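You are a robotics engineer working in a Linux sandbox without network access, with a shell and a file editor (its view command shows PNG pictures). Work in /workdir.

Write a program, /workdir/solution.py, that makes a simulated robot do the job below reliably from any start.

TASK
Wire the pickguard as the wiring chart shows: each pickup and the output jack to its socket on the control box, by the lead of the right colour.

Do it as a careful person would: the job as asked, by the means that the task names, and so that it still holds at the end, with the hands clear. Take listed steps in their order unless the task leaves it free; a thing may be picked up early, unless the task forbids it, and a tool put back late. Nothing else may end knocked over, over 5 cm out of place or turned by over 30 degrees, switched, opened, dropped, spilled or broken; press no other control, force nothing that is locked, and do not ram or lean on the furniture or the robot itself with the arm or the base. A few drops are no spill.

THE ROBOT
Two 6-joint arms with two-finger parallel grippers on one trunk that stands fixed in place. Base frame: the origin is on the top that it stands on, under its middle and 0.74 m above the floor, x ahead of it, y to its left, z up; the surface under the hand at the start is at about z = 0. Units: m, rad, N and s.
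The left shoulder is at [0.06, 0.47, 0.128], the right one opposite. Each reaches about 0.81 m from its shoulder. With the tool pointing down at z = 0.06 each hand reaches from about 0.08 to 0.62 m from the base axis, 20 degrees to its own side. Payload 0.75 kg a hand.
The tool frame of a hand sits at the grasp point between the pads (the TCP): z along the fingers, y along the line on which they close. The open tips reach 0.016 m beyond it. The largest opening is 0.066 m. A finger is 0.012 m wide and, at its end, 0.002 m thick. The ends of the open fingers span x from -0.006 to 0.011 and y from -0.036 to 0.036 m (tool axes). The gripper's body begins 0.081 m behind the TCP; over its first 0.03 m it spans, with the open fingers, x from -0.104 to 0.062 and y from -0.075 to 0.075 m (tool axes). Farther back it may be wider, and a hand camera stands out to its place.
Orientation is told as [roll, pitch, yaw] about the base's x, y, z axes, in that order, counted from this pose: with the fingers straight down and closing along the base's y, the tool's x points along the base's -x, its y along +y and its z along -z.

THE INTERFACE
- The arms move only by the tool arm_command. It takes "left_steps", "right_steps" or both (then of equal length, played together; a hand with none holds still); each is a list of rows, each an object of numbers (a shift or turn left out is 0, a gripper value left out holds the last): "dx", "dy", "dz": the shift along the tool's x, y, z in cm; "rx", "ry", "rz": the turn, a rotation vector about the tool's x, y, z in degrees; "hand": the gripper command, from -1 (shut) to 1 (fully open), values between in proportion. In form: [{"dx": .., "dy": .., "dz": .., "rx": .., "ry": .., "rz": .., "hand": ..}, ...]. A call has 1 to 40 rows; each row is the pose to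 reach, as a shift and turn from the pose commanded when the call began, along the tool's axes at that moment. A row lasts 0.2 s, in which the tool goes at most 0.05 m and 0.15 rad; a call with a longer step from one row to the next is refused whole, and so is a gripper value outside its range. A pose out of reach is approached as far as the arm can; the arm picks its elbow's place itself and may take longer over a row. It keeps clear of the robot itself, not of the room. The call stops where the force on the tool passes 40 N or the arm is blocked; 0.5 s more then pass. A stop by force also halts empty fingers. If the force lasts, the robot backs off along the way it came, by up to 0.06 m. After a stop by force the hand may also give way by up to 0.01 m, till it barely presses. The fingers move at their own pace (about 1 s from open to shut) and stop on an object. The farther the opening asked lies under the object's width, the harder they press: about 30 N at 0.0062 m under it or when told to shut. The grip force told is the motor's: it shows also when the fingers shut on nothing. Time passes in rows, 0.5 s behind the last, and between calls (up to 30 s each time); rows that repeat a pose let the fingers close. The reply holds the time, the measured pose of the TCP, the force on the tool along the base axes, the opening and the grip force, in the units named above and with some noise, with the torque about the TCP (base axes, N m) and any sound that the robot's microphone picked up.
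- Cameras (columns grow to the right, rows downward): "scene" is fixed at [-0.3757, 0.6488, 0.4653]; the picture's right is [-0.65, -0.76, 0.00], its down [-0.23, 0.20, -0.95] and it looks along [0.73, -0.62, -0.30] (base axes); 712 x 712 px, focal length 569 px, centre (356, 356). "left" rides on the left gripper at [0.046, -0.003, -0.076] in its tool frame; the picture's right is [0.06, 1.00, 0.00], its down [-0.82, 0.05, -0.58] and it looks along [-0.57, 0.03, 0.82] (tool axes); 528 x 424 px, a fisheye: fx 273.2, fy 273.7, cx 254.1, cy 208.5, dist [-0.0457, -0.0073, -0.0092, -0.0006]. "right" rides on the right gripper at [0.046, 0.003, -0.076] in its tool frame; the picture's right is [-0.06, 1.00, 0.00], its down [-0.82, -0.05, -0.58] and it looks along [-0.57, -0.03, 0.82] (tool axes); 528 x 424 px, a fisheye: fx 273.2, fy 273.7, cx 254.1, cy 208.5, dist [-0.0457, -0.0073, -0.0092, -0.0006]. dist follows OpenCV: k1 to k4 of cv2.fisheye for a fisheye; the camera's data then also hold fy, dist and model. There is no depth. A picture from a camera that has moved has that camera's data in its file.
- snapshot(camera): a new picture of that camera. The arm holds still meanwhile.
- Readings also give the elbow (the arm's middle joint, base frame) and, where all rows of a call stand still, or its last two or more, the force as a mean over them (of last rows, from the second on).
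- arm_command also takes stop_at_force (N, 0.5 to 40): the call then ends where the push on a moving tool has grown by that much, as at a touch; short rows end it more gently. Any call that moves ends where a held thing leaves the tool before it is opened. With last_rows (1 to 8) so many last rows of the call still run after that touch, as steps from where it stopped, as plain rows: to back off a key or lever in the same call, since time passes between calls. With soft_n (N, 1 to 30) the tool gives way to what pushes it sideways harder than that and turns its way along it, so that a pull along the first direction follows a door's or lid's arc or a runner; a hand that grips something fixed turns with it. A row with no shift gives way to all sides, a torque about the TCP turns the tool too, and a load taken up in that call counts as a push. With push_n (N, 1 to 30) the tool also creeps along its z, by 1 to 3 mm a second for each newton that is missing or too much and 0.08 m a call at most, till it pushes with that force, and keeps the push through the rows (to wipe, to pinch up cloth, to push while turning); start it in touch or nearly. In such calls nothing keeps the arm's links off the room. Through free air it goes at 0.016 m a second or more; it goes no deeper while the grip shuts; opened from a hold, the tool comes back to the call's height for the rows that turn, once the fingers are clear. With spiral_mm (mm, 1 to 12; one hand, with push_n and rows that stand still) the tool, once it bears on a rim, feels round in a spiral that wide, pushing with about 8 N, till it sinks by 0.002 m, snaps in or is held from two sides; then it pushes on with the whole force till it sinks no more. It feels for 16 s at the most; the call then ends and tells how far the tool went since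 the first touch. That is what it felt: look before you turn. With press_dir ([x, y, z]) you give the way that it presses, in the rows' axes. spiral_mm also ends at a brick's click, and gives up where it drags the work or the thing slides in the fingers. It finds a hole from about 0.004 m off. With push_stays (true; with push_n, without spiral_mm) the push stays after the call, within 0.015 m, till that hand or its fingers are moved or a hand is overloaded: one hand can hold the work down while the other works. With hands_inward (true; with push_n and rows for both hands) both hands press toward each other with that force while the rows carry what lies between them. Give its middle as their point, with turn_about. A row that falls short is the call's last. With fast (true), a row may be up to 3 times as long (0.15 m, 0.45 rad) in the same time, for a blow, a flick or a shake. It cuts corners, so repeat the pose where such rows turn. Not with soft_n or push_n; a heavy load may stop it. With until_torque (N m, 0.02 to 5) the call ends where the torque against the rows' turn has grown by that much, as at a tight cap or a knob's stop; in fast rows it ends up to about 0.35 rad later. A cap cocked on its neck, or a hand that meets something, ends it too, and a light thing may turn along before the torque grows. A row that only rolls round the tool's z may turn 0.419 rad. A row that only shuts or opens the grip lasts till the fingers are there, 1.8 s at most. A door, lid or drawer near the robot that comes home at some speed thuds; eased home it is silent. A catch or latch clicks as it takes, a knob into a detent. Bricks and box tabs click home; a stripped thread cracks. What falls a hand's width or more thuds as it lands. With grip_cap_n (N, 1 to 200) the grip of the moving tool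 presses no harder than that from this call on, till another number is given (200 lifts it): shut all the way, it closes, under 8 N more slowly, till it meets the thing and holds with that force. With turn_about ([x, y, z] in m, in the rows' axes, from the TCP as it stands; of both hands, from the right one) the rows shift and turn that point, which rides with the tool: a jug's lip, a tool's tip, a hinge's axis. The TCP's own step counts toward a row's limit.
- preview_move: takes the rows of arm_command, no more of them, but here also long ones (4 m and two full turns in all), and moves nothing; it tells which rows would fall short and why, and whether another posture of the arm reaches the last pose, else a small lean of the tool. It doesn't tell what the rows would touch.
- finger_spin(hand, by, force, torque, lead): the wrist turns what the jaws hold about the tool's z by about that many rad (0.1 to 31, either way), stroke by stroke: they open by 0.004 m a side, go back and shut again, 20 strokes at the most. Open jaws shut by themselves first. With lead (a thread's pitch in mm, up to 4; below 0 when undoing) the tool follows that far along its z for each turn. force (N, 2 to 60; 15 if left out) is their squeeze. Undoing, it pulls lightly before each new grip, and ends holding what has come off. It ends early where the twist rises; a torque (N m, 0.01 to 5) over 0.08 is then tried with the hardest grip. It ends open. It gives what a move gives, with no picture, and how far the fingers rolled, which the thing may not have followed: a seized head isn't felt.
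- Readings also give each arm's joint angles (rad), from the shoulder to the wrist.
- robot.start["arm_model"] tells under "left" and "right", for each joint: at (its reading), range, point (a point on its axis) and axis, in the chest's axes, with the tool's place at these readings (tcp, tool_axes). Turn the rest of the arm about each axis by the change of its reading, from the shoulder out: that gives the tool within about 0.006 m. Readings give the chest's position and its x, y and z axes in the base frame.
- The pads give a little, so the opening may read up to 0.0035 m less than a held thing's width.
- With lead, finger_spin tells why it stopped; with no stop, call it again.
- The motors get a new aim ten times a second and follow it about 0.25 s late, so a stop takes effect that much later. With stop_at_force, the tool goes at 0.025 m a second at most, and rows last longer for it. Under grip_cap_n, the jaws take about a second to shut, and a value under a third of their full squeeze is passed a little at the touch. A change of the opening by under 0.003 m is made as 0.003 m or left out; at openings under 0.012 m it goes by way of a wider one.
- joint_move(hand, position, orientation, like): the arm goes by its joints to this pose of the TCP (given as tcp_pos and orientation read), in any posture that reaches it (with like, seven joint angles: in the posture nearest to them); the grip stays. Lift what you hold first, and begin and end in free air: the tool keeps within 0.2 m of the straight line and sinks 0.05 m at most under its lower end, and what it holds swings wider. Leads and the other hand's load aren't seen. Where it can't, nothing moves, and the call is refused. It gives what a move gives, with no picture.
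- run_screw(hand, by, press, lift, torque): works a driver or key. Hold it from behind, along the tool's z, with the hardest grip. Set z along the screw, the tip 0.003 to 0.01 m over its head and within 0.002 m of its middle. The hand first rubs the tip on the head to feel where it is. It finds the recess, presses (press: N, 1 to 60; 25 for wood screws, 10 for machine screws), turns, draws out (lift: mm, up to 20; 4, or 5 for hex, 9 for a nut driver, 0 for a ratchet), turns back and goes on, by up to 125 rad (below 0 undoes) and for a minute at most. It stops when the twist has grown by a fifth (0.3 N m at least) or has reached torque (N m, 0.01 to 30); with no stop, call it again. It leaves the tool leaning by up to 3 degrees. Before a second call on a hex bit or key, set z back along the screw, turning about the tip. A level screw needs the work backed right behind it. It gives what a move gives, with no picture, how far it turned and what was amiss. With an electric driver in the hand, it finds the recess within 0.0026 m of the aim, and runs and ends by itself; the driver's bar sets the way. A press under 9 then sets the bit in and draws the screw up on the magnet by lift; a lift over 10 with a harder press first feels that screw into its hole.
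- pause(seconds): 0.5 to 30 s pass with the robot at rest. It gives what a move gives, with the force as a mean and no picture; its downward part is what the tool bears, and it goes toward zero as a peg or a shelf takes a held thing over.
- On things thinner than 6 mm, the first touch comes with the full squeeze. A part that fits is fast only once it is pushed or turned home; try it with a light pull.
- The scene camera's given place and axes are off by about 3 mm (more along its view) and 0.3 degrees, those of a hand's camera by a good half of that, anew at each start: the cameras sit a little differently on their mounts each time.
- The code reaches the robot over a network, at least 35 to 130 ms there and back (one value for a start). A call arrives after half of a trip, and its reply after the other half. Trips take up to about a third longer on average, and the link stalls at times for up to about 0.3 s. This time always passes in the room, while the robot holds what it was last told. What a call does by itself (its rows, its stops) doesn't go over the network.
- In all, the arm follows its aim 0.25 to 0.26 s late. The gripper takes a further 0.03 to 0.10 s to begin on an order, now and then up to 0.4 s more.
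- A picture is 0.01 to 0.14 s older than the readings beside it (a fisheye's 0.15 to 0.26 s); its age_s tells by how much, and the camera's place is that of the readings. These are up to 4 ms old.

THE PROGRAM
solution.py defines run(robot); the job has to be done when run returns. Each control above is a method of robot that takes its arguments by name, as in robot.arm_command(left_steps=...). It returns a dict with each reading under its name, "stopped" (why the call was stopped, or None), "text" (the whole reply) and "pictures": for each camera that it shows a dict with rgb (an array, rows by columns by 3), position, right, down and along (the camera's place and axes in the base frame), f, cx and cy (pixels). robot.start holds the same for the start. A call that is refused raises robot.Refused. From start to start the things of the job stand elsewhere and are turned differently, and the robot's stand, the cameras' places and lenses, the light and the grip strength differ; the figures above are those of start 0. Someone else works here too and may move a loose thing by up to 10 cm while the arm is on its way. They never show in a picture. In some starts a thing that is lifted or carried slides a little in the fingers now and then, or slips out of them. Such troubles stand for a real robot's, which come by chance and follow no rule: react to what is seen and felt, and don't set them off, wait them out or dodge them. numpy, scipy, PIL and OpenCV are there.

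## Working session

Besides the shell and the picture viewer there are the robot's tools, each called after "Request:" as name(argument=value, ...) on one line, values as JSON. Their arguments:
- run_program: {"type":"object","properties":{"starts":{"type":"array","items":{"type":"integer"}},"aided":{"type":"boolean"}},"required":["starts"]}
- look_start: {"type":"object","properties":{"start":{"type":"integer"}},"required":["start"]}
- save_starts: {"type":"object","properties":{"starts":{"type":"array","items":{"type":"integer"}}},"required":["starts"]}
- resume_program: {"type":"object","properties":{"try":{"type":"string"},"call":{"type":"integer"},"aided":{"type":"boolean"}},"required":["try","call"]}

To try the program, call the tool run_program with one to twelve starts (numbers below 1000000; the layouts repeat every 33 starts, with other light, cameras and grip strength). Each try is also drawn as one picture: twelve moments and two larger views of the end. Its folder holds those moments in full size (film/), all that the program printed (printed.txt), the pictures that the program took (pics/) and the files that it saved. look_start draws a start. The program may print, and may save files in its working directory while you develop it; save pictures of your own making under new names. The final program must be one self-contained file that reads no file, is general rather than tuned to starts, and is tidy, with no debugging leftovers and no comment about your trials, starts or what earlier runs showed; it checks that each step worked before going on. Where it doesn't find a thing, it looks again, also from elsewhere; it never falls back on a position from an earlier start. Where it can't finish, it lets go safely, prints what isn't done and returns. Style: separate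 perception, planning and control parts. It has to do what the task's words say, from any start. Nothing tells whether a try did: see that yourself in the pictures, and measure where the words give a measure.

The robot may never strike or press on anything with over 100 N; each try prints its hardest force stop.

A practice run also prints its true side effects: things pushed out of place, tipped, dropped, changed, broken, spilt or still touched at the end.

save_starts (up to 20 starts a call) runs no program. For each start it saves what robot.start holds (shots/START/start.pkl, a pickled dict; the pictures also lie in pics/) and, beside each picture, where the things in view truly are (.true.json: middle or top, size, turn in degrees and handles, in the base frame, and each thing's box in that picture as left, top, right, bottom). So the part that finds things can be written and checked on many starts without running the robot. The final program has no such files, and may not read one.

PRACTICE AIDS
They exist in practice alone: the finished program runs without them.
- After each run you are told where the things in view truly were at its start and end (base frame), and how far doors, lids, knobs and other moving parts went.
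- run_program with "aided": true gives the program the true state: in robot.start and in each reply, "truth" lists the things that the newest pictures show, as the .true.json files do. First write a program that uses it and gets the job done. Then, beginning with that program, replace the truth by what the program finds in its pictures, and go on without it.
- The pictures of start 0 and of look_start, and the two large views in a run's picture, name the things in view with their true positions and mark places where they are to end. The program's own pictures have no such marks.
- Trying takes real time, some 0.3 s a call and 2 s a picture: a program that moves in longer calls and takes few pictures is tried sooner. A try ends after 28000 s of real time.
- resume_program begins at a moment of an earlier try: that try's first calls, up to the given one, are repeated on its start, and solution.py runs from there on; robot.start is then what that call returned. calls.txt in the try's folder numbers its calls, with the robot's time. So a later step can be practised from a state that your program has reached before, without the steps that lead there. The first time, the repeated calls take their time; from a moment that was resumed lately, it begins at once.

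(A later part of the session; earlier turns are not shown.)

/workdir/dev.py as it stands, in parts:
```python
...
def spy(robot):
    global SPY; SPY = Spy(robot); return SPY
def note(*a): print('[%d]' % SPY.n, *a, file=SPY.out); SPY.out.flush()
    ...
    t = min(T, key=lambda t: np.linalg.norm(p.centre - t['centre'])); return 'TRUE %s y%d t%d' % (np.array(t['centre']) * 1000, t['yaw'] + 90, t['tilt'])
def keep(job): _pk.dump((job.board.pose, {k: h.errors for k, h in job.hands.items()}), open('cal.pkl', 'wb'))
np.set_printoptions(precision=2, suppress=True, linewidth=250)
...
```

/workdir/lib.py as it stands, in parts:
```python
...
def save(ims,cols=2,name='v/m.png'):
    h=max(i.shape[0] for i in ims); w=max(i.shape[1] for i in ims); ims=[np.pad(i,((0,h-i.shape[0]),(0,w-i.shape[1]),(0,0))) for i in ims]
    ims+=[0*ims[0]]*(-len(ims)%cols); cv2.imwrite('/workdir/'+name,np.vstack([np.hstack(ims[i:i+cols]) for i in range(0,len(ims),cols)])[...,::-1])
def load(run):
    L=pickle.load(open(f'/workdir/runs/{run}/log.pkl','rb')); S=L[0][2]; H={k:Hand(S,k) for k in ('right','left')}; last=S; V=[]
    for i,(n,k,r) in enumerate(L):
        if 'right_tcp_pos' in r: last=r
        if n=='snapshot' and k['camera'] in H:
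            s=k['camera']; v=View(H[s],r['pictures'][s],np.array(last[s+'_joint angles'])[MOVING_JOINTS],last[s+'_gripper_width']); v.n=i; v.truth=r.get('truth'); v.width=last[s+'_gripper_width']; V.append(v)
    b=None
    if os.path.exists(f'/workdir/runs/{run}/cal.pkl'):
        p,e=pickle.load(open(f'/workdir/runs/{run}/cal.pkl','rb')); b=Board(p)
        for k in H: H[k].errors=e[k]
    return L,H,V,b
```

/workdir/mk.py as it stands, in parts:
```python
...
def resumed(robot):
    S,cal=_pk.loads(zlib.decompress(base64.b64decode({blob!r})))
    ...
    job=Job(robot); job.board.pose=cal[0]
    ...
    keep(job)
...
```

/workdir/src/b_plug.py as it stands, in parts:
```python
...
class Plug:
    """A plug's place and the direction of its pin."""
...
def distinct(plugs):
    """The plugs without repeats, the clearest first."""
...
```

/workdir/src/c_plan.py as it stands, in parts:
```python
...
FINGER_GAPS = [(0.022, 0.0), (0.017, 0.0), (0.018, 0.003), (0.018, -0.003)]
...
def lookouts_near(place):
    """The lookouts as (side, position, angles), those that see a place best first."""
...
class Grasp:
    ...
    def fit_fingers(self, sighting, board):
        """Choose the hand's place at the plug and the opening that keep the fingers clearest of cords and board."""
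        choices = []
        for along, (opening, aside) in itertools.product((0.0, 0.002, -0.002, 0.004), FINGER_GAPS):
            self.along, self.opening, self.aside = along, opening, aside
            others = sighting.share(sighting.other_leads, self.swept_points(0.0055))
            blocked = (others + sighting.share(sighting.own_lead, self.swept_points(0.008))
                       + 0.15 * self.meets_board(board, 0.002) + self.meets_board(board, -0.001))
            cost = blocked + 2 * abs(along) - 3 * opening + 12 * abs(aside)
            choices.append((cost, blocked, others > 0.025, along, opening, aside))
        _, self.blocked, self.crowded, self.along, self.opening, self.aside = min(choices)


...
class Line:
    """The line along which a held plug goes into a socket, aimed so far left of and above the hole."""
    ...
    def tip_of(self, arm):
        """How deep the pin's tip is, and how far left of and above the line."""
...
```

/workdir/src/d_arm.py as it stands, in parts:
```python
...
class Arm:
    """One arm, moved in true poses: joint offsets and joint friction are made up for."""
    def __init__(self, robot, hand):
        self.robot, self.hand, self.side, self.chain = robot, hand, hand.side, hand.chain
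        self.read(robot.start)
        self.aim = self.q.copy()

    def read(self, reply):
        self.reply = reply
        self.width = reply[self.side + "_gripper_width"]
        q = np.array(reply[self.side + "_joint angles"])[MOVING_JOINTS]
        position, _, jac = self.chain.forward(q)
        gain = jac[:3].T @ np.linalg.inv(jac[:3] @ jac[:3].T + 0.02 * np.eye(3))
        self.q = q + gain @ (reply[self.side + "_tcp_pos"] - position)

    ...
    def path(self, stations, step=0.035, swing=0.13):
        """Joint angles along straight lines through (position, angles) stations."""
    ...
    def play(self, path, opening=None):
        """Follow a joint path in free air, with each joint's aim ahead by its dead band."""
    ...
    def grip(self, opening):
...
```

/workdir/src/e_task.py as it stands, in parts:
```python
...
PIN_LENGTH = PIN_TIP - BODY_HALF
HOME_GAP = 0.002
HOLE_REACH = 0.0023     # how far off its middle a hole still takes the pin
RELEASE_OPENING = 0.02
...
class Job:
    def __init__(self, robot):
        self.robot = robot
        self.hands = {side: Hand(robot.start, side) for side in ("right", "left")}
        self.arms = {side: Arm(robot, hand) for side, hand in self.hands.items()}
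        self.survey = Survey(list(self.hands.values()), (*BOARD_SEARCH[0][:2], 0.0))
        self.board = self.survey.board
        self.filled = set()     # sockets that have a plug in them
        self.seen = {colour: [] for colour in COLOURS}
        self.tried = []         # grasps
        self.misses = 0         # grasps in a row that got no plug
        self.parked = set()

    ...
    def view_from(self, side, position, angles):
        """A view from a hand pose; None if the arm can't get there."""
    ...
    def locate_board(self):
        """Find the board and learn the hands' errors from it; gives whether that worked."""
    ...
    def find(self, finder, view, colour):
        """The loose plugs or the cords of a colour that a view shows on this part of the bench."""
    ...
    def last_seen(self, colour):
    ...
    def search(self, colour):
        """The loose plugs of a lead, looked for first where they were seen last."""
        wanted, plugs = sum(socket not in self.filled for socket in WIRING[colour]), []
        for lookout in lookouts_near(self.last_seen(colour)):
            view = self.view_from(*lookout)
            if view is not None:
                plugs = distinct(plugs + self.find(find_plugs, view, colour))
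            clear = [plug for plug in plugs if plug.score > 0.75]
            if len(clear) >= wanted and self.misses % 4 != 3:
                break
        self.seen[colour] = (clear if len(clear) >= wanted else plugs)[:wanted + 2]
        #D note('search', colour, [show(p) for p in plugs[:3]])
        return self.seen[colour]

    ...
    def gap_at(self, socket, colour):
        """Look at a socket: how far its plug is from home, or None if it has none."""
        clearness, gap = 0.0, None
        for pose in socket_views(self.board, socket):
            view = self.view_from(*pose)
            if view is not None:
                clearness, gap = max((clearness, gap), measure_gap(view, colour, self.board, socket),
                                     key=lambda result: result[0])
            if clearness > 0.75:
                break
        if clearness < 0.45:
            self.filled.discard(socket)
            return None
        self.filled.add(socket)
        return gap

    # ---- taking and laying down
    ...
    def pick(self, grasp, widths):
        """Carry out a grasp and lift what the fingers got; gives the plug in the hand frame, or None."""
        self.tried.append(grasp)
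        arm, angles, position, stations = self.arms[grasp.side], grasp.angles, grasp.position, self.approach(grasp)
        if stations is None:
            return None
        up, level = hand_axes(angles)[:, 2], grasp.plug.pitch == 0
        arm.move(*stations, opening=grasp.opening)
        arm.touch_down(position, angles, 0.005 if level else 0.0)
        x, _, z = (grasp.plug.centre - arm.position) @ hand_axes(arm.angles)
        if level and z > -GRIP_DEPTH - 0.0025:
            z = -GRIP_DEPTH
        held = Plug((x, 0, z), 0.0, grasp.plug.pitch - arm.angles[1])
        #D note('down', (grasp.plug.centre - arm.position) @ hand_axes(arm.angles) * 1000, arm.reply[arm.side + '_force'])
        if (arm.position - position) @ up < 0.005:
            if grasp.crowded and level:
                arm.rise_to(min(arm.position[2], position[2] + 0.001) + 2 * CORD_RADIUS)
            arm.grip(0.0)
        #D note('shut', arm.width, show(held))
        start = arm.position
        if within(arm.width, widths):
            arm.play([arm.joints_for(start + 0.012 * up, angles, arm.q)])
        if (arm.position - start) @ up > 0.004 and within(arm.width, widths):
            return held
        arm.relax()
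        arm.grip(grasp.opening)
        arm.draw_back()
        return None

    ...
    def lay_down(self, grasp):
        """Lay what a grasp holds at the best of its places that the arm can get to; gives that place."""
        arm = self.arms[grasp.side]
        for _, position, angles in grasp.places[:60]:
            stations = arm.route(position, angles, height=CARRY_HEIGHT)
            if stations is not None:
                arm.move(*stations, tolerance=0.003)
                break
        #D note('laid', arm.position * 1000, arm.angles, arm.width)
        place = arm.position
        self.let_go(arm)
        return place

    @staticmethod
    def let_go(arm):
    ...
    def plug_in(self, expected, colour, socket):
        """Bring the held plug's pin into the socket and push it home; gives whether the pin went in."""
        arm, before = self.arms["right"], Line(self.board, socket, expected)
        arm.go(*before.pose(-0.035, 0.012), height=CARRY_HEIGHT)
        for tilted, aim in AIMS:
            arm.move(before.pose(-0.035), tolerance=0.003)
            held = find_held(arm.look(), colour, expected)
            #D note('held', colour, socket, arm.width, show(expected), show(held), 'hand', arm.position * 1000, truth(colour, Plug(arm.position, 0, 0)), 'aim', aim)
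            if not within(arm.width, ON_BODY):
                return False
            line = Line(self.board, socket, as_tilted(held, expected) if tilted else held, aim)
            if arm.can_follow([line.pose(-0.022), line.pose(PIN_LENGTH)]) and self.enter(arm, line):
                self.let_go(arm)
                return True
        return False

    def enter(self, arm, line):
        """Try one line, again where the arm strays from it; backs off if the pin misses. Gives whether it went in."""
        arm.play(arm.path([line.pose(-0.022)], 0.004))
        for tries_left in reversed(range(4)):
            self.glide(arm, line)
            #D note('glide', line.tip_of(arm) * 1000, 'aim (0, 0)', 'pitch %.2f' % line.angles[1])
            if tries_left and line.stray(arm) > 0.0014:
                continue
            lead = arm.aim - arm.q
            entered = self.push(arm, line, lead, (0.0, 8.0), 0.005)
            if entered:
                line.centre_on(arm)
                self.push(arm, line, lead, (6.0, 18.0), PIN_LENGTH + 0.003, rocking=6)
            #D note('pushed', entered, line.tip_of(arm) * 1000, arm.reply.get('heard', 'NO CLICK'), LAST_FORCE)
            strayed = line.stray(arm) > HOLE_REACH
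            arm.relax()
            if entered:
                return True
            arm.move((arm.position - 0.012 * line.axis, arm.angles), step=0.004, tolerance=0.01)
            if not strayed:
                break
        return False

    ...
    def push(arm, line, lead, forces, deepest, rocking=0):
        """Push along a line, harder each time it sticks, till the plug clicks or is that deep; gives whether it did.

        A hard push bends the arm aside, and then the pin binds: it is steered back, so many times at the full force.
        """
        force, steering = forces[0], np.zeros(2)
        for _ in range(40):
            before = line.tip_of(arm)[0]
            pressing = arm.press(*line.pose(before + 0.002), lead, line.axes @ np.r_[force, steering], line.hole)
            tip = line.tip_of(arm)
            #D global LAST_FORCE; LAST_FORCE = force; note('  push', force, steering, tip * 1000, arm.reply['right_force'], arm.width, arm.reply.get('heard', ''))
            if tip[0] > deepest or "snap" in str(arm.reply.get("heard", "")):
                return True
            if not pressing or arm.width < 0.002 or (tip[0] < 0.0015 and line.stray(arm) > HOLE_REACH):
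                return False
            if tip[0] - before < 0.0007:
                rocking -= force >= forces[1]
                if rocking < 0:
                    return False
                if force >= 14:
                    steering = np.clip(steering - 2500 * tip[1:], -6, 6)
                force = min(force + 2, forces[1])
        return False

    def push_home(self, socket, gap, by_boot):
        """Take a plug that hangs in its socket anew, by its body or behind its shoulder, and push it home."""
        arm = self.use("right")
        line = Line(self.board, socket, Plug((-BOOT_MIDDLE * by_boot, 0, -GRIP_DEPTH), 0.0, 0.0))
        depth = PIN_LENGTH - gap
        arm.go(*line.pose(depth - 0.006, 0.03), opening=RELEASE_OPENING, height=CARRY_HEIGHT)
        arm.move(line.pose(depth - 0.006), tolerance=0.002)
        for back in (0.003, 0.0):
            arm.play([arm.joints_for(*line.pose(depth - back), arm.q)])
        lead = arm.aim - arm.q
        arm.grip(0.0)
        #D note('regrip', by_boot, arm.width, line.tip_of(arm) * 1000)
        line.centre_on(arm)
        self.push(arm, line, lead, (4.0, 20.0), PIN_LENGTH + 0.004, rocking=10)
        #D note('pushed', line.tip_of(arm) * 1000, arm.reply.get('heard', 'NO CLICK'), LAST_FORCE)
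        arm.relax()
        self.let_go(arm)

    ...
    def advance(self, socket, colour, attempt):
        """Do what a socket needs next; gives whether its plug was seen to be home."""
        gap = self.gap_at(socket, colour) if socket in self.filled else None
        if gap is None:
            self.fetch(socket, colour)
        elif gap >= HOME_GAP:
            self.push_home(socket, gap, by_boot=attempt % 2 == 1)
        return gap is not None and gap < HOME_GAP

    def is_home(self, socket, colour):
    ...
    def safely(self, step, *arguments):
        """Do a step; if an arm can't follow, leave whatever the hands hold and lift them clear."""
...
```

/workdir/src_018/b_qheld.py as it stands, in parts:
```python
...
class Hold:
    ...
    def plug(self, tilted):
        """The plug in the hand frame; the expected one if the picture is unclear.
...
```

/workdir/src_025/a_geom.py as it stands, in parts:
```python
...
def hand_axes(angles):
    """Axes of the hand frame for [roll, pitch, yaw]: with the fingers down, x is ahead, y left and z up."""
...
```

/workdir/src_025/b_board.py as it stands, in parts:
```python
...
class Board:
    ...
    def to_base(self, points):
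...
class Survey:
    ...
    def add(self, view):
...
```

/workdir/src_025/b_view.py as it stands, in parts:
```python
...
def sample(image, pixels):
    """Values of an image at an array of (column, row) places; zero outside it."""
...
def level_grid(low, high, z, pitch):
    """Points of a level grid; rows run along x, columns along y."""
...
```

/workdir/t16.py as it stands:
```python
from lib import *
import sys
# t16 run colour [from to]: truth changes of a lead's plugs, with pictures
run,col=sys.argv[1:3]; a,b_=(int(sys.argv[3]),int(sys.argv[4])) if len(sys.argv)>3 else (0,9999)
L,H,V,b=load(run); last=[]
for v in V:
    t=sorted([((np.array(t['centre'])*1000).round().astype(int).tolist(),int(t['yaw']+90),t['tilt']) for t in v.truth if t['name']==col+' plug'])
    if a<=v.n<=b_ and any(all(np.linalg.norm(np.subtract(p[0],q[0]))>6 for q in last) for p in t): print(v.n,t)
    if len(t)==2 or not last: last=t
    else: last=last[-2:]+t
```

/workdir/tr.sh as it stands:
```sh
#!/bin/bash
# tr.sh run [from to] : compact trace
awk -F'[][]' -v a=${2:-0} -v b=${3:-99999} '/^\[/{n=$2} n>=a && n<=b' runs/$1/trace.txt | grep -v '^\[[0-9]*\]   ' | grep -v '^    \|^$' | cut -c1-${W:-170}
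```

```bash
cd /workdir && python3 - <<'E'
def sub(f,a,b):
    s=open(f).read(); assert s.count(a)==1,(f,a,s.count(a)); open(f,'w').write(s.replace(a,b))
P='src/b_plug.py'; C='src/c_plan.py'; T='src/e_task.py'; A='src/d_arm.py'
sub(T,'''            arm.grip(0.0)
        #D note('shut', ''','''            arm.grip(0.0)
        elif grasp.aside:
            # A finger found no room between the plug and what lies beside it, so it rakes the plug away from that.
            away = np.sign(grasp.aside) * hand_axes(angles)[:, 1]
            arm.play(arm.path([(position + far * away + 0.003 * up, angles) for far in (0.004, 0.02)], 0.003))
            #D note('raked', (arm.position - position) @ hand_axes(angles) * 1000, arm.reply[arm.side + '_force'])
        #D note('shut', ''')
sub(T,'''        for lookout in lookouts_near(self.last_seen(colour)):
            view = self.view_from(*lookout)
            if view is not None:
                plugs = distinct(plugs + self.find(find_plugs, view, colour))
            clear = [plug for plug in plugs if plug.score > 0.75]
            if len(clear) >= wanted and self.misses % 4 != 3:
                break
''','''        for count, lookout in enumerate(lookouts_near(self.last_seen(colour))):
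            view = self.view_from(*lookout)
            if view is not None:
                plugs = distinct(plugs + self.find(find_plugs, view, colour))
            clear = [plug for plug in plugs if plug.score > 0.75]
            if len(clear) >= (wanted if count < 6 else 1) and self.misses % 4 != 3:
                break
''')
E
sed -n '/def pick/,/def carry_into/p' src/e_task.py
cat > x/e6.py <<'E'
def _run(robot):
    job=resumed(robot); job.parked={'left'}
    job.filled={'B','BRIDGE'}
    job.seen['yellow']=[Plug((0.3,-0.086,0.005),1.5,0,0.9)]
    for socket in ('M',):
        for attempt in range(4):
            if job.safely(job.advance,socket,'yellow',attempt): break
E
python3 mk.py 025_start29 x/e6.py
```

```text
    def pick(self, grasp, widths):
        """Carry out a grasp and lift what the fingers got; gives the plug in the hand frame, or None."""
        self.tried.append(grasp)
        arm, angles, position, stations = self.arms[grasp.side], grasp.angles, grasp.position, self.approach(grasp)
        if stations is None:
            return None
        up, level = hand_axes(angles)[:, 2], grasp.plug.pitch == 0
        arm.move(*stations, opening=grasp.opening)
        arm.touch_down(position, angles, 0.005 if level else 0.0)
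        x, _, z = (grasp.plug.centre - arm.position) @ hand_axes(arm.angles)
        if level and z > -GRIP_DEPTH - 0.0025:
            z = -GRIP_DEPTH
        held = Plug((x, 0, z), 0.0, grasp.plug.pitch - arm.angles[1])
        #D note('down', (grasp.plug.centre - arm.position) @ hand_axes(arm.angles) * 1000, arm.reply[arm.side + '_force'])
        if (arm.position - position) @ up < 0.005:
            if grasp.crowded and level:
                arm.rise_to(min(arm.position[2], position[2] + 0.001) + 2 * CORD_RADIUS)
            arm.grip(0.0)
        elif grasp.aside:
            # A finger found no room between the plug and what lies beside it, so it rakes the plug away from that.
            away = np.sign(grasp.aside) * hand_axes(angles)[:, 1]
            arm.play(arm.path([(position + far * away + 0.003 * up, angles) for far in (0.004, 0.02)], 0.003))
            #D note('raked', (arm.position - position) @ hand_axes(angles) * 1000, arm.reply[arm.side + '_force'])
        #D note('shut', arm.width, show(held))
        start = arm.position
        if within(arm.width, widths):
            arm.play([arm.joints_for(start + 0.012 * up, angles, arm.q)])
        if (arm.position - start) @ up > 0.004 and within(arm.width, widths):
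            return held
        arm.relax()
        arm.grip(grasp.opening)
        arm.draw_back()
        return None

    def carry_into_open(self, grasp):
```

Request:
resume_program(try="025_start29", call=230, aided=true)

```text
start 29: the program ran to its end; ended at 387 s after 178 calls; force stops 0; side effects: none; picture: runs/027_start29/film.png
truly, at the start (base frame, m): white lead middle [0.271, 0.054, 0.002]; white plug middle [0.186, -0.008, 0.005], turned 107.0 degrees; white plug middle [0.174, 0.032, 0.005], turned 107.0 degrees; yellow lead middle [0.266, -0.174, 0.002]; yellow plug middle [0.258, -0.084, 0.005], turned -3.0 degrees; yellow plug middle [0.3, -0.086, 0.005], turned -3.0 degrees; blue lead middle [0.277, -0.31, 0.002]; blue plug middle [0.242, -0.237, 0.005], turned 11.0 degrees; blue plug middle [0.284, -0.23, 0.005], turned 10.0 degrees; red lead middle [0.29, -0.497, 0.002]; red plug middle [0.22, -0.47, 0.005], turned 53.0 degrees; red plug middle [0.245, -0.436, 0.005], turned 53.0 degrees; long tone bar middle [0.315, 0.37, 0.007], turned 0.0 degrees; bridge plate middle [0.435, 0.31, 0.01], turned 0.0 degrees; plate rest middle [0.435, 0.31, 0.004], turned -90.0 degrees; short tone bar middle [0.305, 0.33, 0.006], turned 0.0 degrees
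truly, at the end (base frame, m): white lead middle [0.271, 0.054, 0.002]; white plug middle [0.186, -0.008, 0.005], turned 107.0 degrees; white plug middle [0.174, 0.032, 0.005], turned 107.0 degrees; yellow lead middle [0.335, -0.201, 0.032]; yellow plug middle [0.275, -0.175, 0.008], turned -115.0 degrees; yellow plug middle [0.392, -0.2, 0.039], turned 90.0 degrees; blue lead middle [0.324, -0.173, 0.027]; blue plug middle [0.393, -0.106, 0.039], turned -90.0 degrees; blue plug middle [0.394, -0.234, 0.038], turned -90.0 degrees; red lead middle [0.29, -0.497, 0.002]; red plug middle [0.22, -0.47, 0.005], turned 53.0 degrees; red plug middle [0.245, -0.436, 0.005], turned 53.0 degrees; wiring chart middle [0.634, -0.16, 0.133], turned -90.0 degrees; long tone bar middle [0.315, 0.37, 0.007], turned 0.0 degrees; short tone bar middle [0.305, 0.33, 0.006], turned 0.0 degrees; finger brace middle [0.29, 0.29, 0.005], turned 0.0 degrees
```

```bash
cd /workdir; W=160 ./tr.sh 027_start29 | grep -v glide; python3 t16.py 027_start29 yellow
```

```text
[30] search yellow ['(326.2 -65.4 5.0 y100 p0.0 s0.90)', '(322.3 -89.4 5.0 y148 p0.0 s0.72)', '(335.5 -116.1 5.0 y281 p0.0 s0.60)']
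[43] inspect 3 (326.6 -65.4 4.9 y100 p-0.4 s0.84) TRUE [320. -66.   5.] y-79 t90
[43] grasp right False 0 [0.   0.   1.75] 0.002 0.018 0.003 False cost -1.22 blocked 0.15
[52] down [ -4.43  -4.92 -18.14] [-4.3, -2.6, 7.5]
[53] raked [-5.33 11.55 -0.62] [7.3, 10.7, -1.4]
[53] shut 0.0183 (-4.4 0.0 -18.1 y0 p0.3 s0.00)
[87] search yellow ['(314.7 -70.3 5.0 y105 p0.0 s0.85)', '(315.1 -92.4 5.0 y151 p0.0 s0.72)', '(386.4 -115.9 31.0 y344 p0.0 s0.66)']
[102] inspect 3 (315.0 -70.4 5.2 y106 p0.5 s0.83) TRUE [309. -70.   5.] y-75 t90
[102] grasp right False 0 [0.   0.   1.85] 0.004 0.022 0.0 False cost -1.07 blocked 0.00
[116] down [-4.69  0.62 -9.7 ] [-2.6, -3.8, 3.9]
[117] shut 0.009 (-4.7 0.0 -10.2 y0 p0.2 s0.00)
[124] held yellow M 0.009 (-4.7 0.0 -10.2 y0 p0.2 s0.00) (-7.9 0.9 -9.6 y0 p0.2 s0.57) hand [ 353.73 -197.89   48.33] TRUE [ 343. -199.   38.] y181 t89 aim (0, 
[138] pushed False [-1.51  1.76 -0.68] NO CLICK 8.0
[143] held yellow M 0.009 (-4.7 0.0 -10.2 y0 p0.2 s0.00) (-7.1 0.9 -10.2 y0 p0.2 s0.61) hand [ 353.48 -198.5    49.41] TRUE [ 343. -200.   39.] y180 t90 aim (0,
[171] pushed True [11.08  0.65 -0.04] NO CLICK 18.0
[178] gap M [ 1.65 -0.06 13.79] [0.94]
5 [([316, -89, 14], -83, 57), ([320, -66, 5], -79, 90)]
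60 [([308, -92, 12], -78, 62), ([309, -70, 5], -75, 90)]
124 [([265, -169, 8], -40, 73), ([343, -199, 38], 181, 89)]
178 [([275, -175, 8], -25, 74), ([392, -200, 39], 180, 90)]
```

```bash
cd /workdir && cat > t25.py <<'E'
import pickle,sys,glob,re,numpy as np,collections
Y={'NECK':0,'MIDDLE':-.053,'BRIDGE':-.106,'N':-.166,'M':-.2,'B':-.234,'OUT':-.268,'JACK':-.36}
R=collections.defaultdict(list); heard=collections.Counter()
for pre in sys.argv[1:]:
  for f in sorted(glob.glob(f'runs/{pre}*/log.pkl')):
    L=pickle.load(open(f,'rb')); B=pickle.load(open(f.replace('log.pkl','cal.pkl'),'rb'))[0]
    x0=.3935 if B[0]>.385 else .3435; y0=0 if B[1]>-.19 else -.05
    for i,(n,k,r) in enumerate(L):
        if 'heard' in r: heard[str(r['heard'])]+=1
    clicked={}; sock=None; ns=0
    for l in open(f.replace('log.pkl','trace.txt')):
        m=re.match(r'\[(\d+)\] (\S+) (.*)',l)
        if not m: continue
        n,k,r=m.groups()
        if k=='held': sock=r.split()[1]
        if k=='pushed': clicked[sock]='snap' in r; ns+='snap' in r
        if k=='gap':
            s=r.split()[0]; g=float(re.findall(r'[-\d.]+',r)[0]); c=float(re.findall(r'[-\d.]+',r)[-1])
            T=[t for t in L[int(n)][2].get('truth',[]) if 'plug' in t['name'] and abs(t['centre'][1]-Y[s]-y0)<.006 and t['centre'][2]>.03]
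            if c>.45 and T:
                d=round((x0-T[0]['centre'][0])*1000,1); R[d,clicked.get(s)].append(g)
                if 1<d<3 or (d<1 and g>1): print(f.split('/')[1],n,s,'true gap',d,'seen',g,c,clicked.get(s))
    tot=sum('snap' in str(r.get('heard','')) for n,k,r in L)
    if tot!=8 or ns!=tot: print(f.split('/')[1],'snaps',tot,'in pushes',ns)
for k in sorted(R,key=str): print(k,len(R[k]),np.percentile(R[k],[0,5,50,95,100]).round(2))
print(heard)
E
python3 t25.py 019 023 025 026 027; grep '  push' runs/027_start29/trace.txt | tail -22 | cut -c1-120
```

```text
019_start11 snaps 9 in pushes 9
019_start12 snaps 7 in pushes 7
025_start23 372 M true gap 1.5 seen 0.5 0.94 True
025_start23 1018 M true gap 1.5 seen 0.75 1.0 True
025_start29 snaps 6 in pushes 6
026_start29 835 MIDDLE true gap -0.5 seen 1.08 0.96 True
026_start29 snaps 1 in pushes 1
027_start29 178 M true gap 1.5 seen 1.65 0.94 False
027_start29 snaps 0 in pushes 0
(-0.5, None) 1 [-0.65 -0.65 -0.65 -0.65 -0.65]
(-0.5, True) 190 [-1.3  -1.11 -0.5   0.29  1.08]
(0.5, None) 1 [-0.4 -0.4 -0.4 -0.4 -0.4]
(0.5, True) 258 [-1.7  -1.21 -0.48  0.33  0.74]
(1.5, False) 1 [1.65 1.65 1.65 1.65 1.65]
(1.5, True) 2 [0.5  0.51 0.62 0.74 0.75]
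(3.5, True) 2 [3.09 3.1  3.18 3.27 3.28]
(5.5, False) 11 [3.94 4.26 5.32 6.14 6.14]
(6.5, False) 4 [5.11 5.19 6.02 7.01 7.12]
Counter({'snap': 223, 'pop': 1})
[138]   push 8.0 [0. 0.] [-1.51  1.76 -0.68] [-20.9, -8.8, 2.6] 0.009 
[151]   push 0.0 [0. 0.] [-0.37  0.95  0.42] [-7.2, -5.8, -0.2] 0.009 
[152]   push 0.0 [0. 0.] [-0.01  0.71 -0.24] [-11.5, -8.2, 1.6] 0.009 
[153]   push 2.0 [0. 0.] [ 0.02  0.82 -0.28] [-10.2, -5.0, 3.6] 0.009 
[154]   push 4.0 [0. 0.] [ 0.08  0.89 -0.28] [-13.8, -5.8, 4.2] 0.009 
[155]   push 6.0 [0. 0.] [ 1.06  0.5  -0.17] [-12.6, -7.0, 1.8] 0.009 
[156]   push 6.0 [0. 0.] [6.47 0.04 0.1 ] [-12.6, -5.1, 0.0] 0.009 
[157]   push 6.0 [0. 0.] [ 8.11  0.   -0.12] [-18.1, -9.2, 1.6] 0.009 
[158]   push 6.0 [0. 0.] [ 8.55  0.25 -0.25] [-20.7, -10.2, 2.7] 0.009 
[159]   push 8.0 [0. 0.] [11.35  0.1  -0.16] [-17.9, -5.7, 2.8] 0.009 
[160]   push 8.0 [0. 0.] [11.39  0.12 -0.1 ] [-23.3, -9.7, 1.0] 0.009 
[161]   push 10.0 [0. 0.] [11.28  0.19 -0.17] [-25.4, -11.2, 4.2] 0.009 
[162]   push 12.0 [0. 0.] [11.3   0.29 -0.24] [-24.9, -7.8, 4.3] 0.009 
[163]   push 14.0 [0. 0.] [11.29  0.39 -0.23] [-29.4, -10.2, 3.5] 0.009 
[164]   push 16.0 [-0.96  0.58] [11.29  0.48 -0.23] [-29.9, -7.4, 6.2] 0.009 
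[165]   push 18.0 [-2.16  1.15] [11.25  0.54 -0.21] [-32.4, -7.2, 4.0] 0.009 
[166]   push 18.0 [-3.52  1.68] [11.09  0.56 -0.05] [-30.1, -3.6, 5.1] 0.009 
[167]   push 18.0 [-4.92  1.8 ] [11.09  0.56 -0.05] [-33.0, -5.8, 1.9] 0.009 
[168]   push 18.0 [-6.    1.91] [11.08  0.65 -0.04] [-30.9, -3.5, 4.6] 0.009 
[169]   push 18.0 [-6.    2.01] [11.08  0.65 -0.04] [-31.2, -3.8, 4.8] 0.009 
[170]   push 18.0 [-6.    2.11] [11.08  0.65 -0.04] [-30.9, -3.0, 4.0] 0.009 
[171]   push 18.0 [-6.    2.21] [11.08  0.65 -0.04] [-28.5, 0.3, 4.6] 0.009 
```

```bash
cd /workdir && grep -H 'gap [A-Z]* \[ *3\.[012]' runs/0{19,23,25}*/trace.txt | cut -c1-110; W=140; grep -v 'torque' runs/025_start23/trace.txt | awk -F'[][]' '/^\[/{n=$2} n>=345 && n<=372' | cut -c1-170; python3 - <<'E'
import re,glob,numpy as np
d=[]
for f in sorted(glob.glob('runs/02[35]*/trace.txt')):
    for l in open(f):
        m=re.match(r'\[(\d+)\] pushed True \[ *([-\d.]+).*snap',l)
        if m: d.append(float(m.group(2)))
print(np.percentile(d,[0,2,5,25,50,75,95,100]))
E
```

```text
runs/019_start11/trace.txt:[2158] gap N [ 3.09 -0.48 11.46] [0.46]
runs/019_start11/trace.txt:[2162] gap N [3.28 0.18 8.07] [0.51]
[346] held yellow M 0.0091 (-5.4 0.0 -14.7 y0 p0.5 s0.00) (-6.9 -0.0 -14.3 y0 p0.5 s0.85) hand [ 349.03 -202.84   52.36] TRUE [ 344. -199.   38.] y0 t90 aim (0, 0)
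[353] glide [-2.97  0.17 -0.04] aim (0, 0) pitch 0.01
[354]   push 0.0 [0. 0.] [-0.28 -0.11 -0.33] [-7.7, -5.9, -0.7] 0.0091 
[355]   push 0.0 [0. 0.] [ 0.64  0.14 -0.51] [-10.3, -6.7, 0.3] 0.0091 
[356]   push 0.0 [0. 0.] [ 0.64  0.11 -0.47] [-11.2, -7.6, 0.8] 0.0091 
[357]   push 2.0 [0. 0.] [ 0.65  0.18 -0.48] [-11.4, -6.7, 2.7] 0.0091 
[358]   push 4.0 [0. 0.] [ 0.98  0.16 -0.46] [-11.3, -5.3, 2.3] 0.0091 
[359]   push 6.0 [0. 0.] [ 3.59 -0.05 -0.14] [-14.0, -6.4, -1.2] 0.0091 
[360]   push 6.0 [0. 0.] [ 6.37  0.1  -0.09] [-13.1, -5.2, -2.0] 0.0091 
[361]   push 6.0 [0. 0.] [ 7.33 -0.13 -0.06] [-16.9, -8.7, -0.3] 0.0091 
[362]   push 6.0 [0. 0.] [ 7.69 -0.07 -0.11] [-17.5, -9.1, -0.3] 0.0091 
[363]   push 8.0 [0. 0.] [ 7.97 -0.06 -0.28] [-17.5, -6.7, 2.3] 0.0091 
[364]   push 10.0 [0. 0.] [ 8.44 -0.05 -0.24] [-21.1, -7.5, 1.5] 0.0091 
[365]   push 12.0 [0. 0.] [11.86 -0.18 -0.21] [-22.3, -7.9, 0.0] 0.0091 snap
[365] pushed True [11.86 -0.18 -0.21] snap 12.0
[372] gap M [ 0.5  -0.12  0.36] [0.94]
[11.11   11.5884 11.8735 12.845  13.335  13.7775 14.4285 15.92  ]
```

```bash
cd /workdir && python3 - <<'E'
def sub(f,a,b):
    s=open(f).read(); assert s.count(a)==1,(f,a,s.count(a)); open(f,'w').write(s.replace(a,b))
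P='src/b_plug.py'; C='src/c_plan.py'; T='src/e_task.py'; A='src/d_arm.py'
sub(C,"itertools.product((0.0, 0.002, -0.002, 0.004), FINGER_GAPS)","itertools.product((0.0, 0.002, -0.002, -0.004), FINGER_GAPS)")
sub(A,'''        self.read(robot.start)
''','''        self.clicks = 0     # heard during this arm's moves
        self.read(robot.start)
''')
sub(A,'''        self.reply = reply
''','''        self.reply = reply
        self.clicks += "snap" in str(reply.get("heard"))
''')
sub(T,'''HOME_GAP = 0.002
''','''# The gap up to which a plug counts as home: after a click alone, and after it was taken anew and pushed again.
CLICKED_GAP, HOME_GAP = 0.0006, 0.002
FOREMOST_GRIP = 0.0045  # ahead of the body's middle; fingers farther ahead meet the socket before the plug is home
''')
sub(T,'''        self.seen = {colour''','''        self.allowed_gap = {}   # for the sockets whose plug was pushed all the way
        self.seen = {colour''')
sub(T,'''        arm, before = self.arms["right"], Line(self.board, socket, expected)
''','''        arm, before = self.arms["right"], Line(self.board, socket, expected)
        clicks = arm.clicks
''')
sub(T,'''                self.let_go(arm)
                return True
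''','''                if arm.clicks > clicks and held.centre[0] > -FOREMOST_GRIP:
                    self.allowed_gap[socket] = CLICKED_GAP
                self.let_go(arm)
                return True
''')
sub(T,'''        force, steering = forces[0], np.zeros(2)
        for _ in range(40):
            before = line.tip_of(arm)[0]
''','''        force, steering, clicks = forces[0], np.zeros(2), arm.clicks
        for _ in range(40):
            before, clicked = line.tip_of(arm)[0], arm.clicks > clicks
''')
sub(T,'''            if tip[0] > deepest or "snap" in str(arm.reply.get("heard", "")):
''','''            if clicked or tip[0] > deepest:
''')
sub(T,'''        """Push along a line, harder each time it sticks, till the plug clicks or is that deep; gives whether it did.
''','''        """Push along a line, harder each time it sticks, till just after a click or to a depth; gives whether it did.
''')
sub(T,"#D note('pushed', entered, line.tip_of(arm) * 1000, arm.reply.get('heard', 'NO CLICK'), LAST_FORCE)","#D note('pushed', entered, line.tip_of(arm) * 1000, snapped(arm), LAST_FORCE)")
sub(T,"#D note('pushed', line.tip_of(arm) * 1000, arm.reply.get('heard', 'NO CLICK'), LAST_FORCE)\n","#D note('pushed', line.tip_of(arm) * 1000, snapped(arm), LAST_FORCE)\n        self.allowed_gap[socket] = HOME_GAP\n")
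sub(T,'''            self.filled.add(socket)
            with contextlib''','''            self.filled.add(socket)
            self.allowed_gap.pop(socket, None)
            with contextlib''')
sub(T,'''        elif gap >= HOME_GAP:
            self.push_home(socket, gap, by_boot=attempt % 2 == 1)
        return gap is not None and gap < HOME_GAP
''','''        elif gap < self.allowed_gap.get(socket, -np.inf):
            return True
        else:
            self.push_home(socket, gap, by_boot=attempt % 2 == 1)
        return False
''')
sub('dev.py','def keep(job)','''def snapped(arm):
    new = arm.clicks > getattr(arm, 'told', 0); arm.told = arm.clicks; return 'snap' if new else 'NO CLICK'
def keep(job)''')
E
cat > x/film.py <<'E'
FILM=[False]
_send=Arm.send
def send(self,aims,opening=None):
    if not FILM[0] or len(aims)<1: return _send(self,aims,opening)
    for i in range(0,len(aims),3):
        _send(self,aims[i:i+3],opening); self.robot.snapshot(camera='scene')
        note('film',self.side,self.position*1000,self.angles,[(t['name'][:14],(np.array(t['centre'][:2])*1000).round().tolist(),t['yaw']) for t in SPY.truth if t['name'] in('white plug','finger brace','bridge plate')])
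        if self.reply['stopped']: return
Arm.send=send
_carry=Job.carry_into_open
def carry(self,grasp):
    FILM[0]=WITH_FILM; _carry(self,grasp)
Job.carry_into_open=carry
WITH_FILM=True
def _run(robot):
    robot=spy(robot); job=Job(robot); job.locate_board()
    job.safely(job.fetch,'N','white'); FILM[0]=False
    job.view_from('left',job.board.to_base((-0.05,0.38,0.17)),(0,0.1,0))
E
python3 build.py dev "$(cat x/film.py)"
```

```text
(no output)
```

Request:
run_program(starts=[24,31], aided=true)

```text
start 24: the program ran to its end; ended at 140 s after 154 calls; force stops 0; side effects: none; picture: runs/028_start24/film.png
truly, at the start (base frame, m): white lead middle [0.469, 0.235, 0.002]; white plug middle [0.374, 0.194, 0.005], turned 101.0 degrees; white plug middle [0.366, 0.235, 0.005], turned 101.0 degrees; yellow lead middle [0.148, -0.152, 0.002]; yellow plug middle [0.168, -0.061, 0.005], turned -26.0 degrees; yellow plug middle [0.206, -0.079, 0.005], turned -26.0 degrees; blue lead middle [0.261, -0.256, 0.002]; blue plug middle [0.219, -0.187, 0.005], turned 17.0 degrees; blue plug middle [0.259, -0.175, 0.005], turned 17.0 degrees; red lead middle [0.274, -0.386, 0.002]; red plug middle [0.208, -0.424, 0.005], turned 103.0 degrees; red plug middle [0.198, -0.383, 0.005], turned 103.0 degrees; long tone bar middle [0.315, 0.37, 0.007], turned 0.0 degrees; bridge plate middle [0.435, 0.31, 0.01], turned 0.0 degrees; plate rest middle [0.435, 0.31, 0.004], turned -90.0 degrees; short tone bar middle [0.305, 0.33, 0.006], turned 0.0 degrees
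truly, at the end (base frame, m): white lead middle [0.287, 0.0, 0.011]; white plug middle [0.318, 0.142, 0.005], turned 175.0 degrees; white plug middle [0.196, -0.013, 0.005], turned 1.0 degrees; yellow lead middle [0.148, -0.152, 0.002]; yellow plug middle [0.168, -0.061, 0.005], turned -26.0 degrees; yellow plug middle [0.206, -0.079, 0.005], turned -26.0 degrees; blue lead middle [0.261, -0.256, 0.002]; blue plug middle [0.219, -0.187, 0.005], turned 17.0 degrees; blue plug middle [0.259, -0.175, 0.005], turned 17.0 degrees; red lead middle [0.274, -0.386, 0.002]; red plug middle [0.208, -0.424, 0.005], turned 103.0 degrees; red plug middle [0.198, -0.383, 0.005], turned 103.0 degrees; finger brace middle [0.295, 0.255, 0.005], turned -2.0 degrees; finger brace middle [0.29, 0.29, 0.005], turned 0.0 degrees; bridge plate middle [0.431, 0.311, 0.01], turned -8.0 degrees; plate rest middle [0.431, 0.311, 0.004], turned -97.0 degrees

start 31: the program ran to its end; ended at 131 s after 156 calls; force stops 0; side effects: none; picture: runs/028_start31/film.png
truly, at the start (base frame, m): white lead middle [0.289, 0.187, 0.002]; white plug middle [0.2, 0.135, 0.005], turned 108.0 degrees; white plug middle [0.187, 0.175, 0.005], turned 108.0 degrees; yellow lead middle [0.269, -0.032, 0.002]; yellow plug middle [0.203, 0.033, 0.005], turned 32.0 degrees; yellow plug middle [0.238, 0.056, 0.005], turned 32.0 degrees; blue lead middle [0.233, -0.323, 0.002]; blue plug middle [0.227, -0.242, 0.005], turned -11.0 degrees; blue plug middle [0.269, -0.25, 0.005], turned -11.0 degrees; red lead middle [0.254, -0.359, 0.004]; red plug middle [0.179, -0.371, 0.005], turned 82.0 degrees; red plug middle [0.185, -0.328, 0.005], turned 82.0 degrees; long tone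 bar middle [0.315, 0.37, 0.007], turned 0.0 degrees; bridge plate middle [0.435, 0.31, 0.01], turned 0.0 degrees; plate rest middle [0.435, 0.31, 0.004], turned -90.0 degrees; short tone bar middle [0.305, 0.33, 0.006], turned 0.0 degrees
truly, at the end (base frame, m): white lead middle [0.245, -0.003, 0.006]; white plug middle [0.186, 0.122, 0.005], turned -141.0 degrees; white plug middle [0.222, -0.03, 0.006], turned -58.0 degrees; yellow lead middle [0.269, -0.032, 0.002]; yellow plug middle [0.203, 0.033, 0.005], turned 32.0 degrees; yellow plug middle [0.236, 0.054, 0.005], turned 35.0 degrees; blue lead middle [0.233, -0.323, 0.002]; blue plug middle [0.227, -0.242, 0.005], turned -11.0 degrees; blue plug middle [0.269, -0.25, 0.005], turned -11.0 degrees; red lead middle [0.254, -0.359, 0.004]; red plug middle [0.179, -0.371, 0.005], turned 82.0 degrees; red plug middle [0.185, -0.328, 0.005], turned 82.0 degrees; finger brace middle [0.294, 0.257, 0.005], turned -9.0 degrees; finger brace middle [0.29, 0.29, 0.005], turned 0.0 degrees; bridge plate middle [0.435, 0.31, 0.01], turned 0.0 degrees; short tone bar middle [0.305, 0.33, 0.006], turned 0.0 degrees
```

```bash
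cd /workdir; cat > t26.py <<'E'
from lib import *
# scene film of a run, warped to a top view of the table
run=sys.argv[1]; step=int(sys.argv[2]) if len(sys.argv)>2 else 1; top=int(sys.argv[3]) if len(sys.argv)>3 else 18
L=pickle.load(open(f'runs/{run}/log.pkl','rb')); ims=[]
g=level_grid((.08,-.12),(.60,.36),.003,.0016)[::-1,::-1]
for i,(n,k,r) in [(0,L[0])]+[(i,l) for i,l in enumerate(L) if l[0]=='snapshot' and l[1]['camera']=='scene'][::step]:
    p=r['pictures']['scene']; R=np.array([p['right'],p['down'],p['along']]); l=(g-p['position'])@R.T
    im=sample(np.asarray(p['rgb'],np.float32),l[...,:2]/l[...,2:]*p['f']+[p['cx'],p['cy']]).clip(0,255).astype(np.uint8).copy(); cv2.putText(im,str(i),(2,16),0,.55,(255,0,255),2); ims.append(im)
save(ims[:top],6)
E
grep film runs/028_start24/trace.txt | cut -c1-230; python3 t26.py 028_start24
```

```text
[113] film left [346.96 229.4   27.57] [0.   0.   0.19] [('white plug', [374.0, 194.0], 101.0), ('white plug', [335.0, 230.0], 101.0), ('finger brace', [295.0, 255.0], -2.0), ('finger brace', [290.0, 290.0], 0.0), ('bridge plate',
[115] film left [327.53 225.56  27.9 ] [0.   0.   0.19] [('white plug', [374.0, 193.0], 98.0), ('white plug', [315.0, 227.0], 101.0), ('finger brace', [295.0, 255.0], -2.0), ('finger brace', [290.0, 290.0], 0.0), ('bridge plate', 
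[117] film left [326.64 225.48  69.7 ] [0.   0.   0.19] [('white plug', [372.0, 191.0], 92.0), ('white plug', [315.0, 227.0], 102.0), ('finger brace', [295.0, 255.0], -2.0), ('finger brace', [290.0, 290.0], 0.0), ('bridge plate', 
[120] film left [312.   171.85  81.76] [ 0.01 -0.    0.19] [('white plug', [357.0, 177.0], 83.0), ('white plug', [300.0, 173.0], 101.0), ('finger brace', [295.0, 255.0], -2.0), ('finger brace', [290.0, 290.0], 0.0), ('bridge plate
[122] film left [288.56  84.44  79.38] [ 0.01 -0.    0.2 ] [('white plug', [331.0, 158.0], 22.0), ('white plug', [277.0, 85.0], 102.0), ('finger brace', [295.0, 255.0], -2.0), ('finger brace', [290.0, 290.0], 0.0), ('bridge plate'
[124] film left [280.79  55.37  77.11] [ 0.02 -0.    0.19] [('white plug', [331.0, 158.0], 22.0), ('white plug', [270.0, 56.0], 102.0), ('finger brace', [295.0, 255.0], -2.0), ('finger brace', [290.0, 290.0], 0.0), ('bridge plate'
[131] film left [273.88  44.26  78.14] [ 0.02 -0.   -0.18] [('white plug', [329.0, 158.0], 22.0), ('white plug', [263.0, 47.0], 80.0), ('finger brace', [295.0, 255.0], -2.0), ('finger brace', [290.0, 290.0], 0.0), ('bridge plate',
[133] film left [268.31  32.22  78.8 ] [ 0.02  0.   -0.57] [('white plug', [327.0, 157.0], -158.0), ('white plug', [258.0, 36.0], 58.0), ('finger brace', [295.0, 255.0], -2.0), ('finger brace', [290.0, 290.0], 0.0), ('bridge plate
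[135] film left [262.53  21.16  79.82] [ 0.01  0.01 -0.95] [('white plug', [322.0, 156.0], -154.0), ('white plug', [253.0, 26.0], 36.0), ('finger brace', [295.0, 255.0], -2.0), ('finger brace', [290.0, 290.0], 0.0), ('bridge plate
[137] film left [255.78   7.8   77.26] [ 0.01  0.01 -1.34] [('white plug', [320.0, 154.0], -154.0), ('white plug', [248.0, 13.0], 14.0), ('finger brace', [295.0, 255.0], -2.0), ('finger brace', [290.0, 290.0], 0.0), ('bridge plate
[139] film left [247.31  -4.76  77.54] [ 0.    0.01 -1.73] [('white plug', [319.0, 154.0], -154.0), ('white plug', [241.0, 1.0], -8.0), ('finger brace', [295.0, 255.0], -2.0), ('finger brace', [290.0, 290.0], 0.0), ('bridge plate'
[141] film left [240.6  -16.92  78.76] [-0.    0.01 -2.11] [('white plug', [316.0, 151.0], -177.0), ('white plug', [236.0, -12.0], -30.0), ('finger brace', [295.0, 255.0], -2.0), ('finger brace', [290.0, 290.0], 0.0), ('bridge pla
[143] film left [234.83 -29.25  78.52] [-0.01  0.01 -2.5 ] [('white plug', [316.0, 148.0], 176.0), ('white plug', [232.0, -25.0], -52.0), ('finger brace', [295.0, 255.0], -2.0), ('finger brace', [290.0, 290.0], 0.0), ('bridge plat
[145] film left [232.86 -32.08  17.65] [-0.    0.   -2.63] [('white plug', [314.0, 144.0], 175.0), ('white plug', [230.0, -29.0], -59.0), ('finger brace', [295.0, 255.0], -2.0), ('finger brace', [290.0, 290.0], 0.0)]
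[147] film left [232.33 -31.78  16.14] [-0.01  0.   -2.63] [('white plug', [314.0, 143.0], 176.0), ('white plug', [227.0, -27.0], -40.0), ('finger brace', [295.0, 255.0], -2.0), ('finger brace', [290.0, 290.0], 0.0)]
[149] film left [231.86 -31.85  64.82] [-0.01  0.   -2.63] [('white plug', [315.0, 142.0], 176.0), ('white plug', [209.0, -21.0], -19.0), ('finger brace', [295.0, 255.0], -2.0), ('finger brace', [290.0, 290.0], 0.0), ('bridge plat
```

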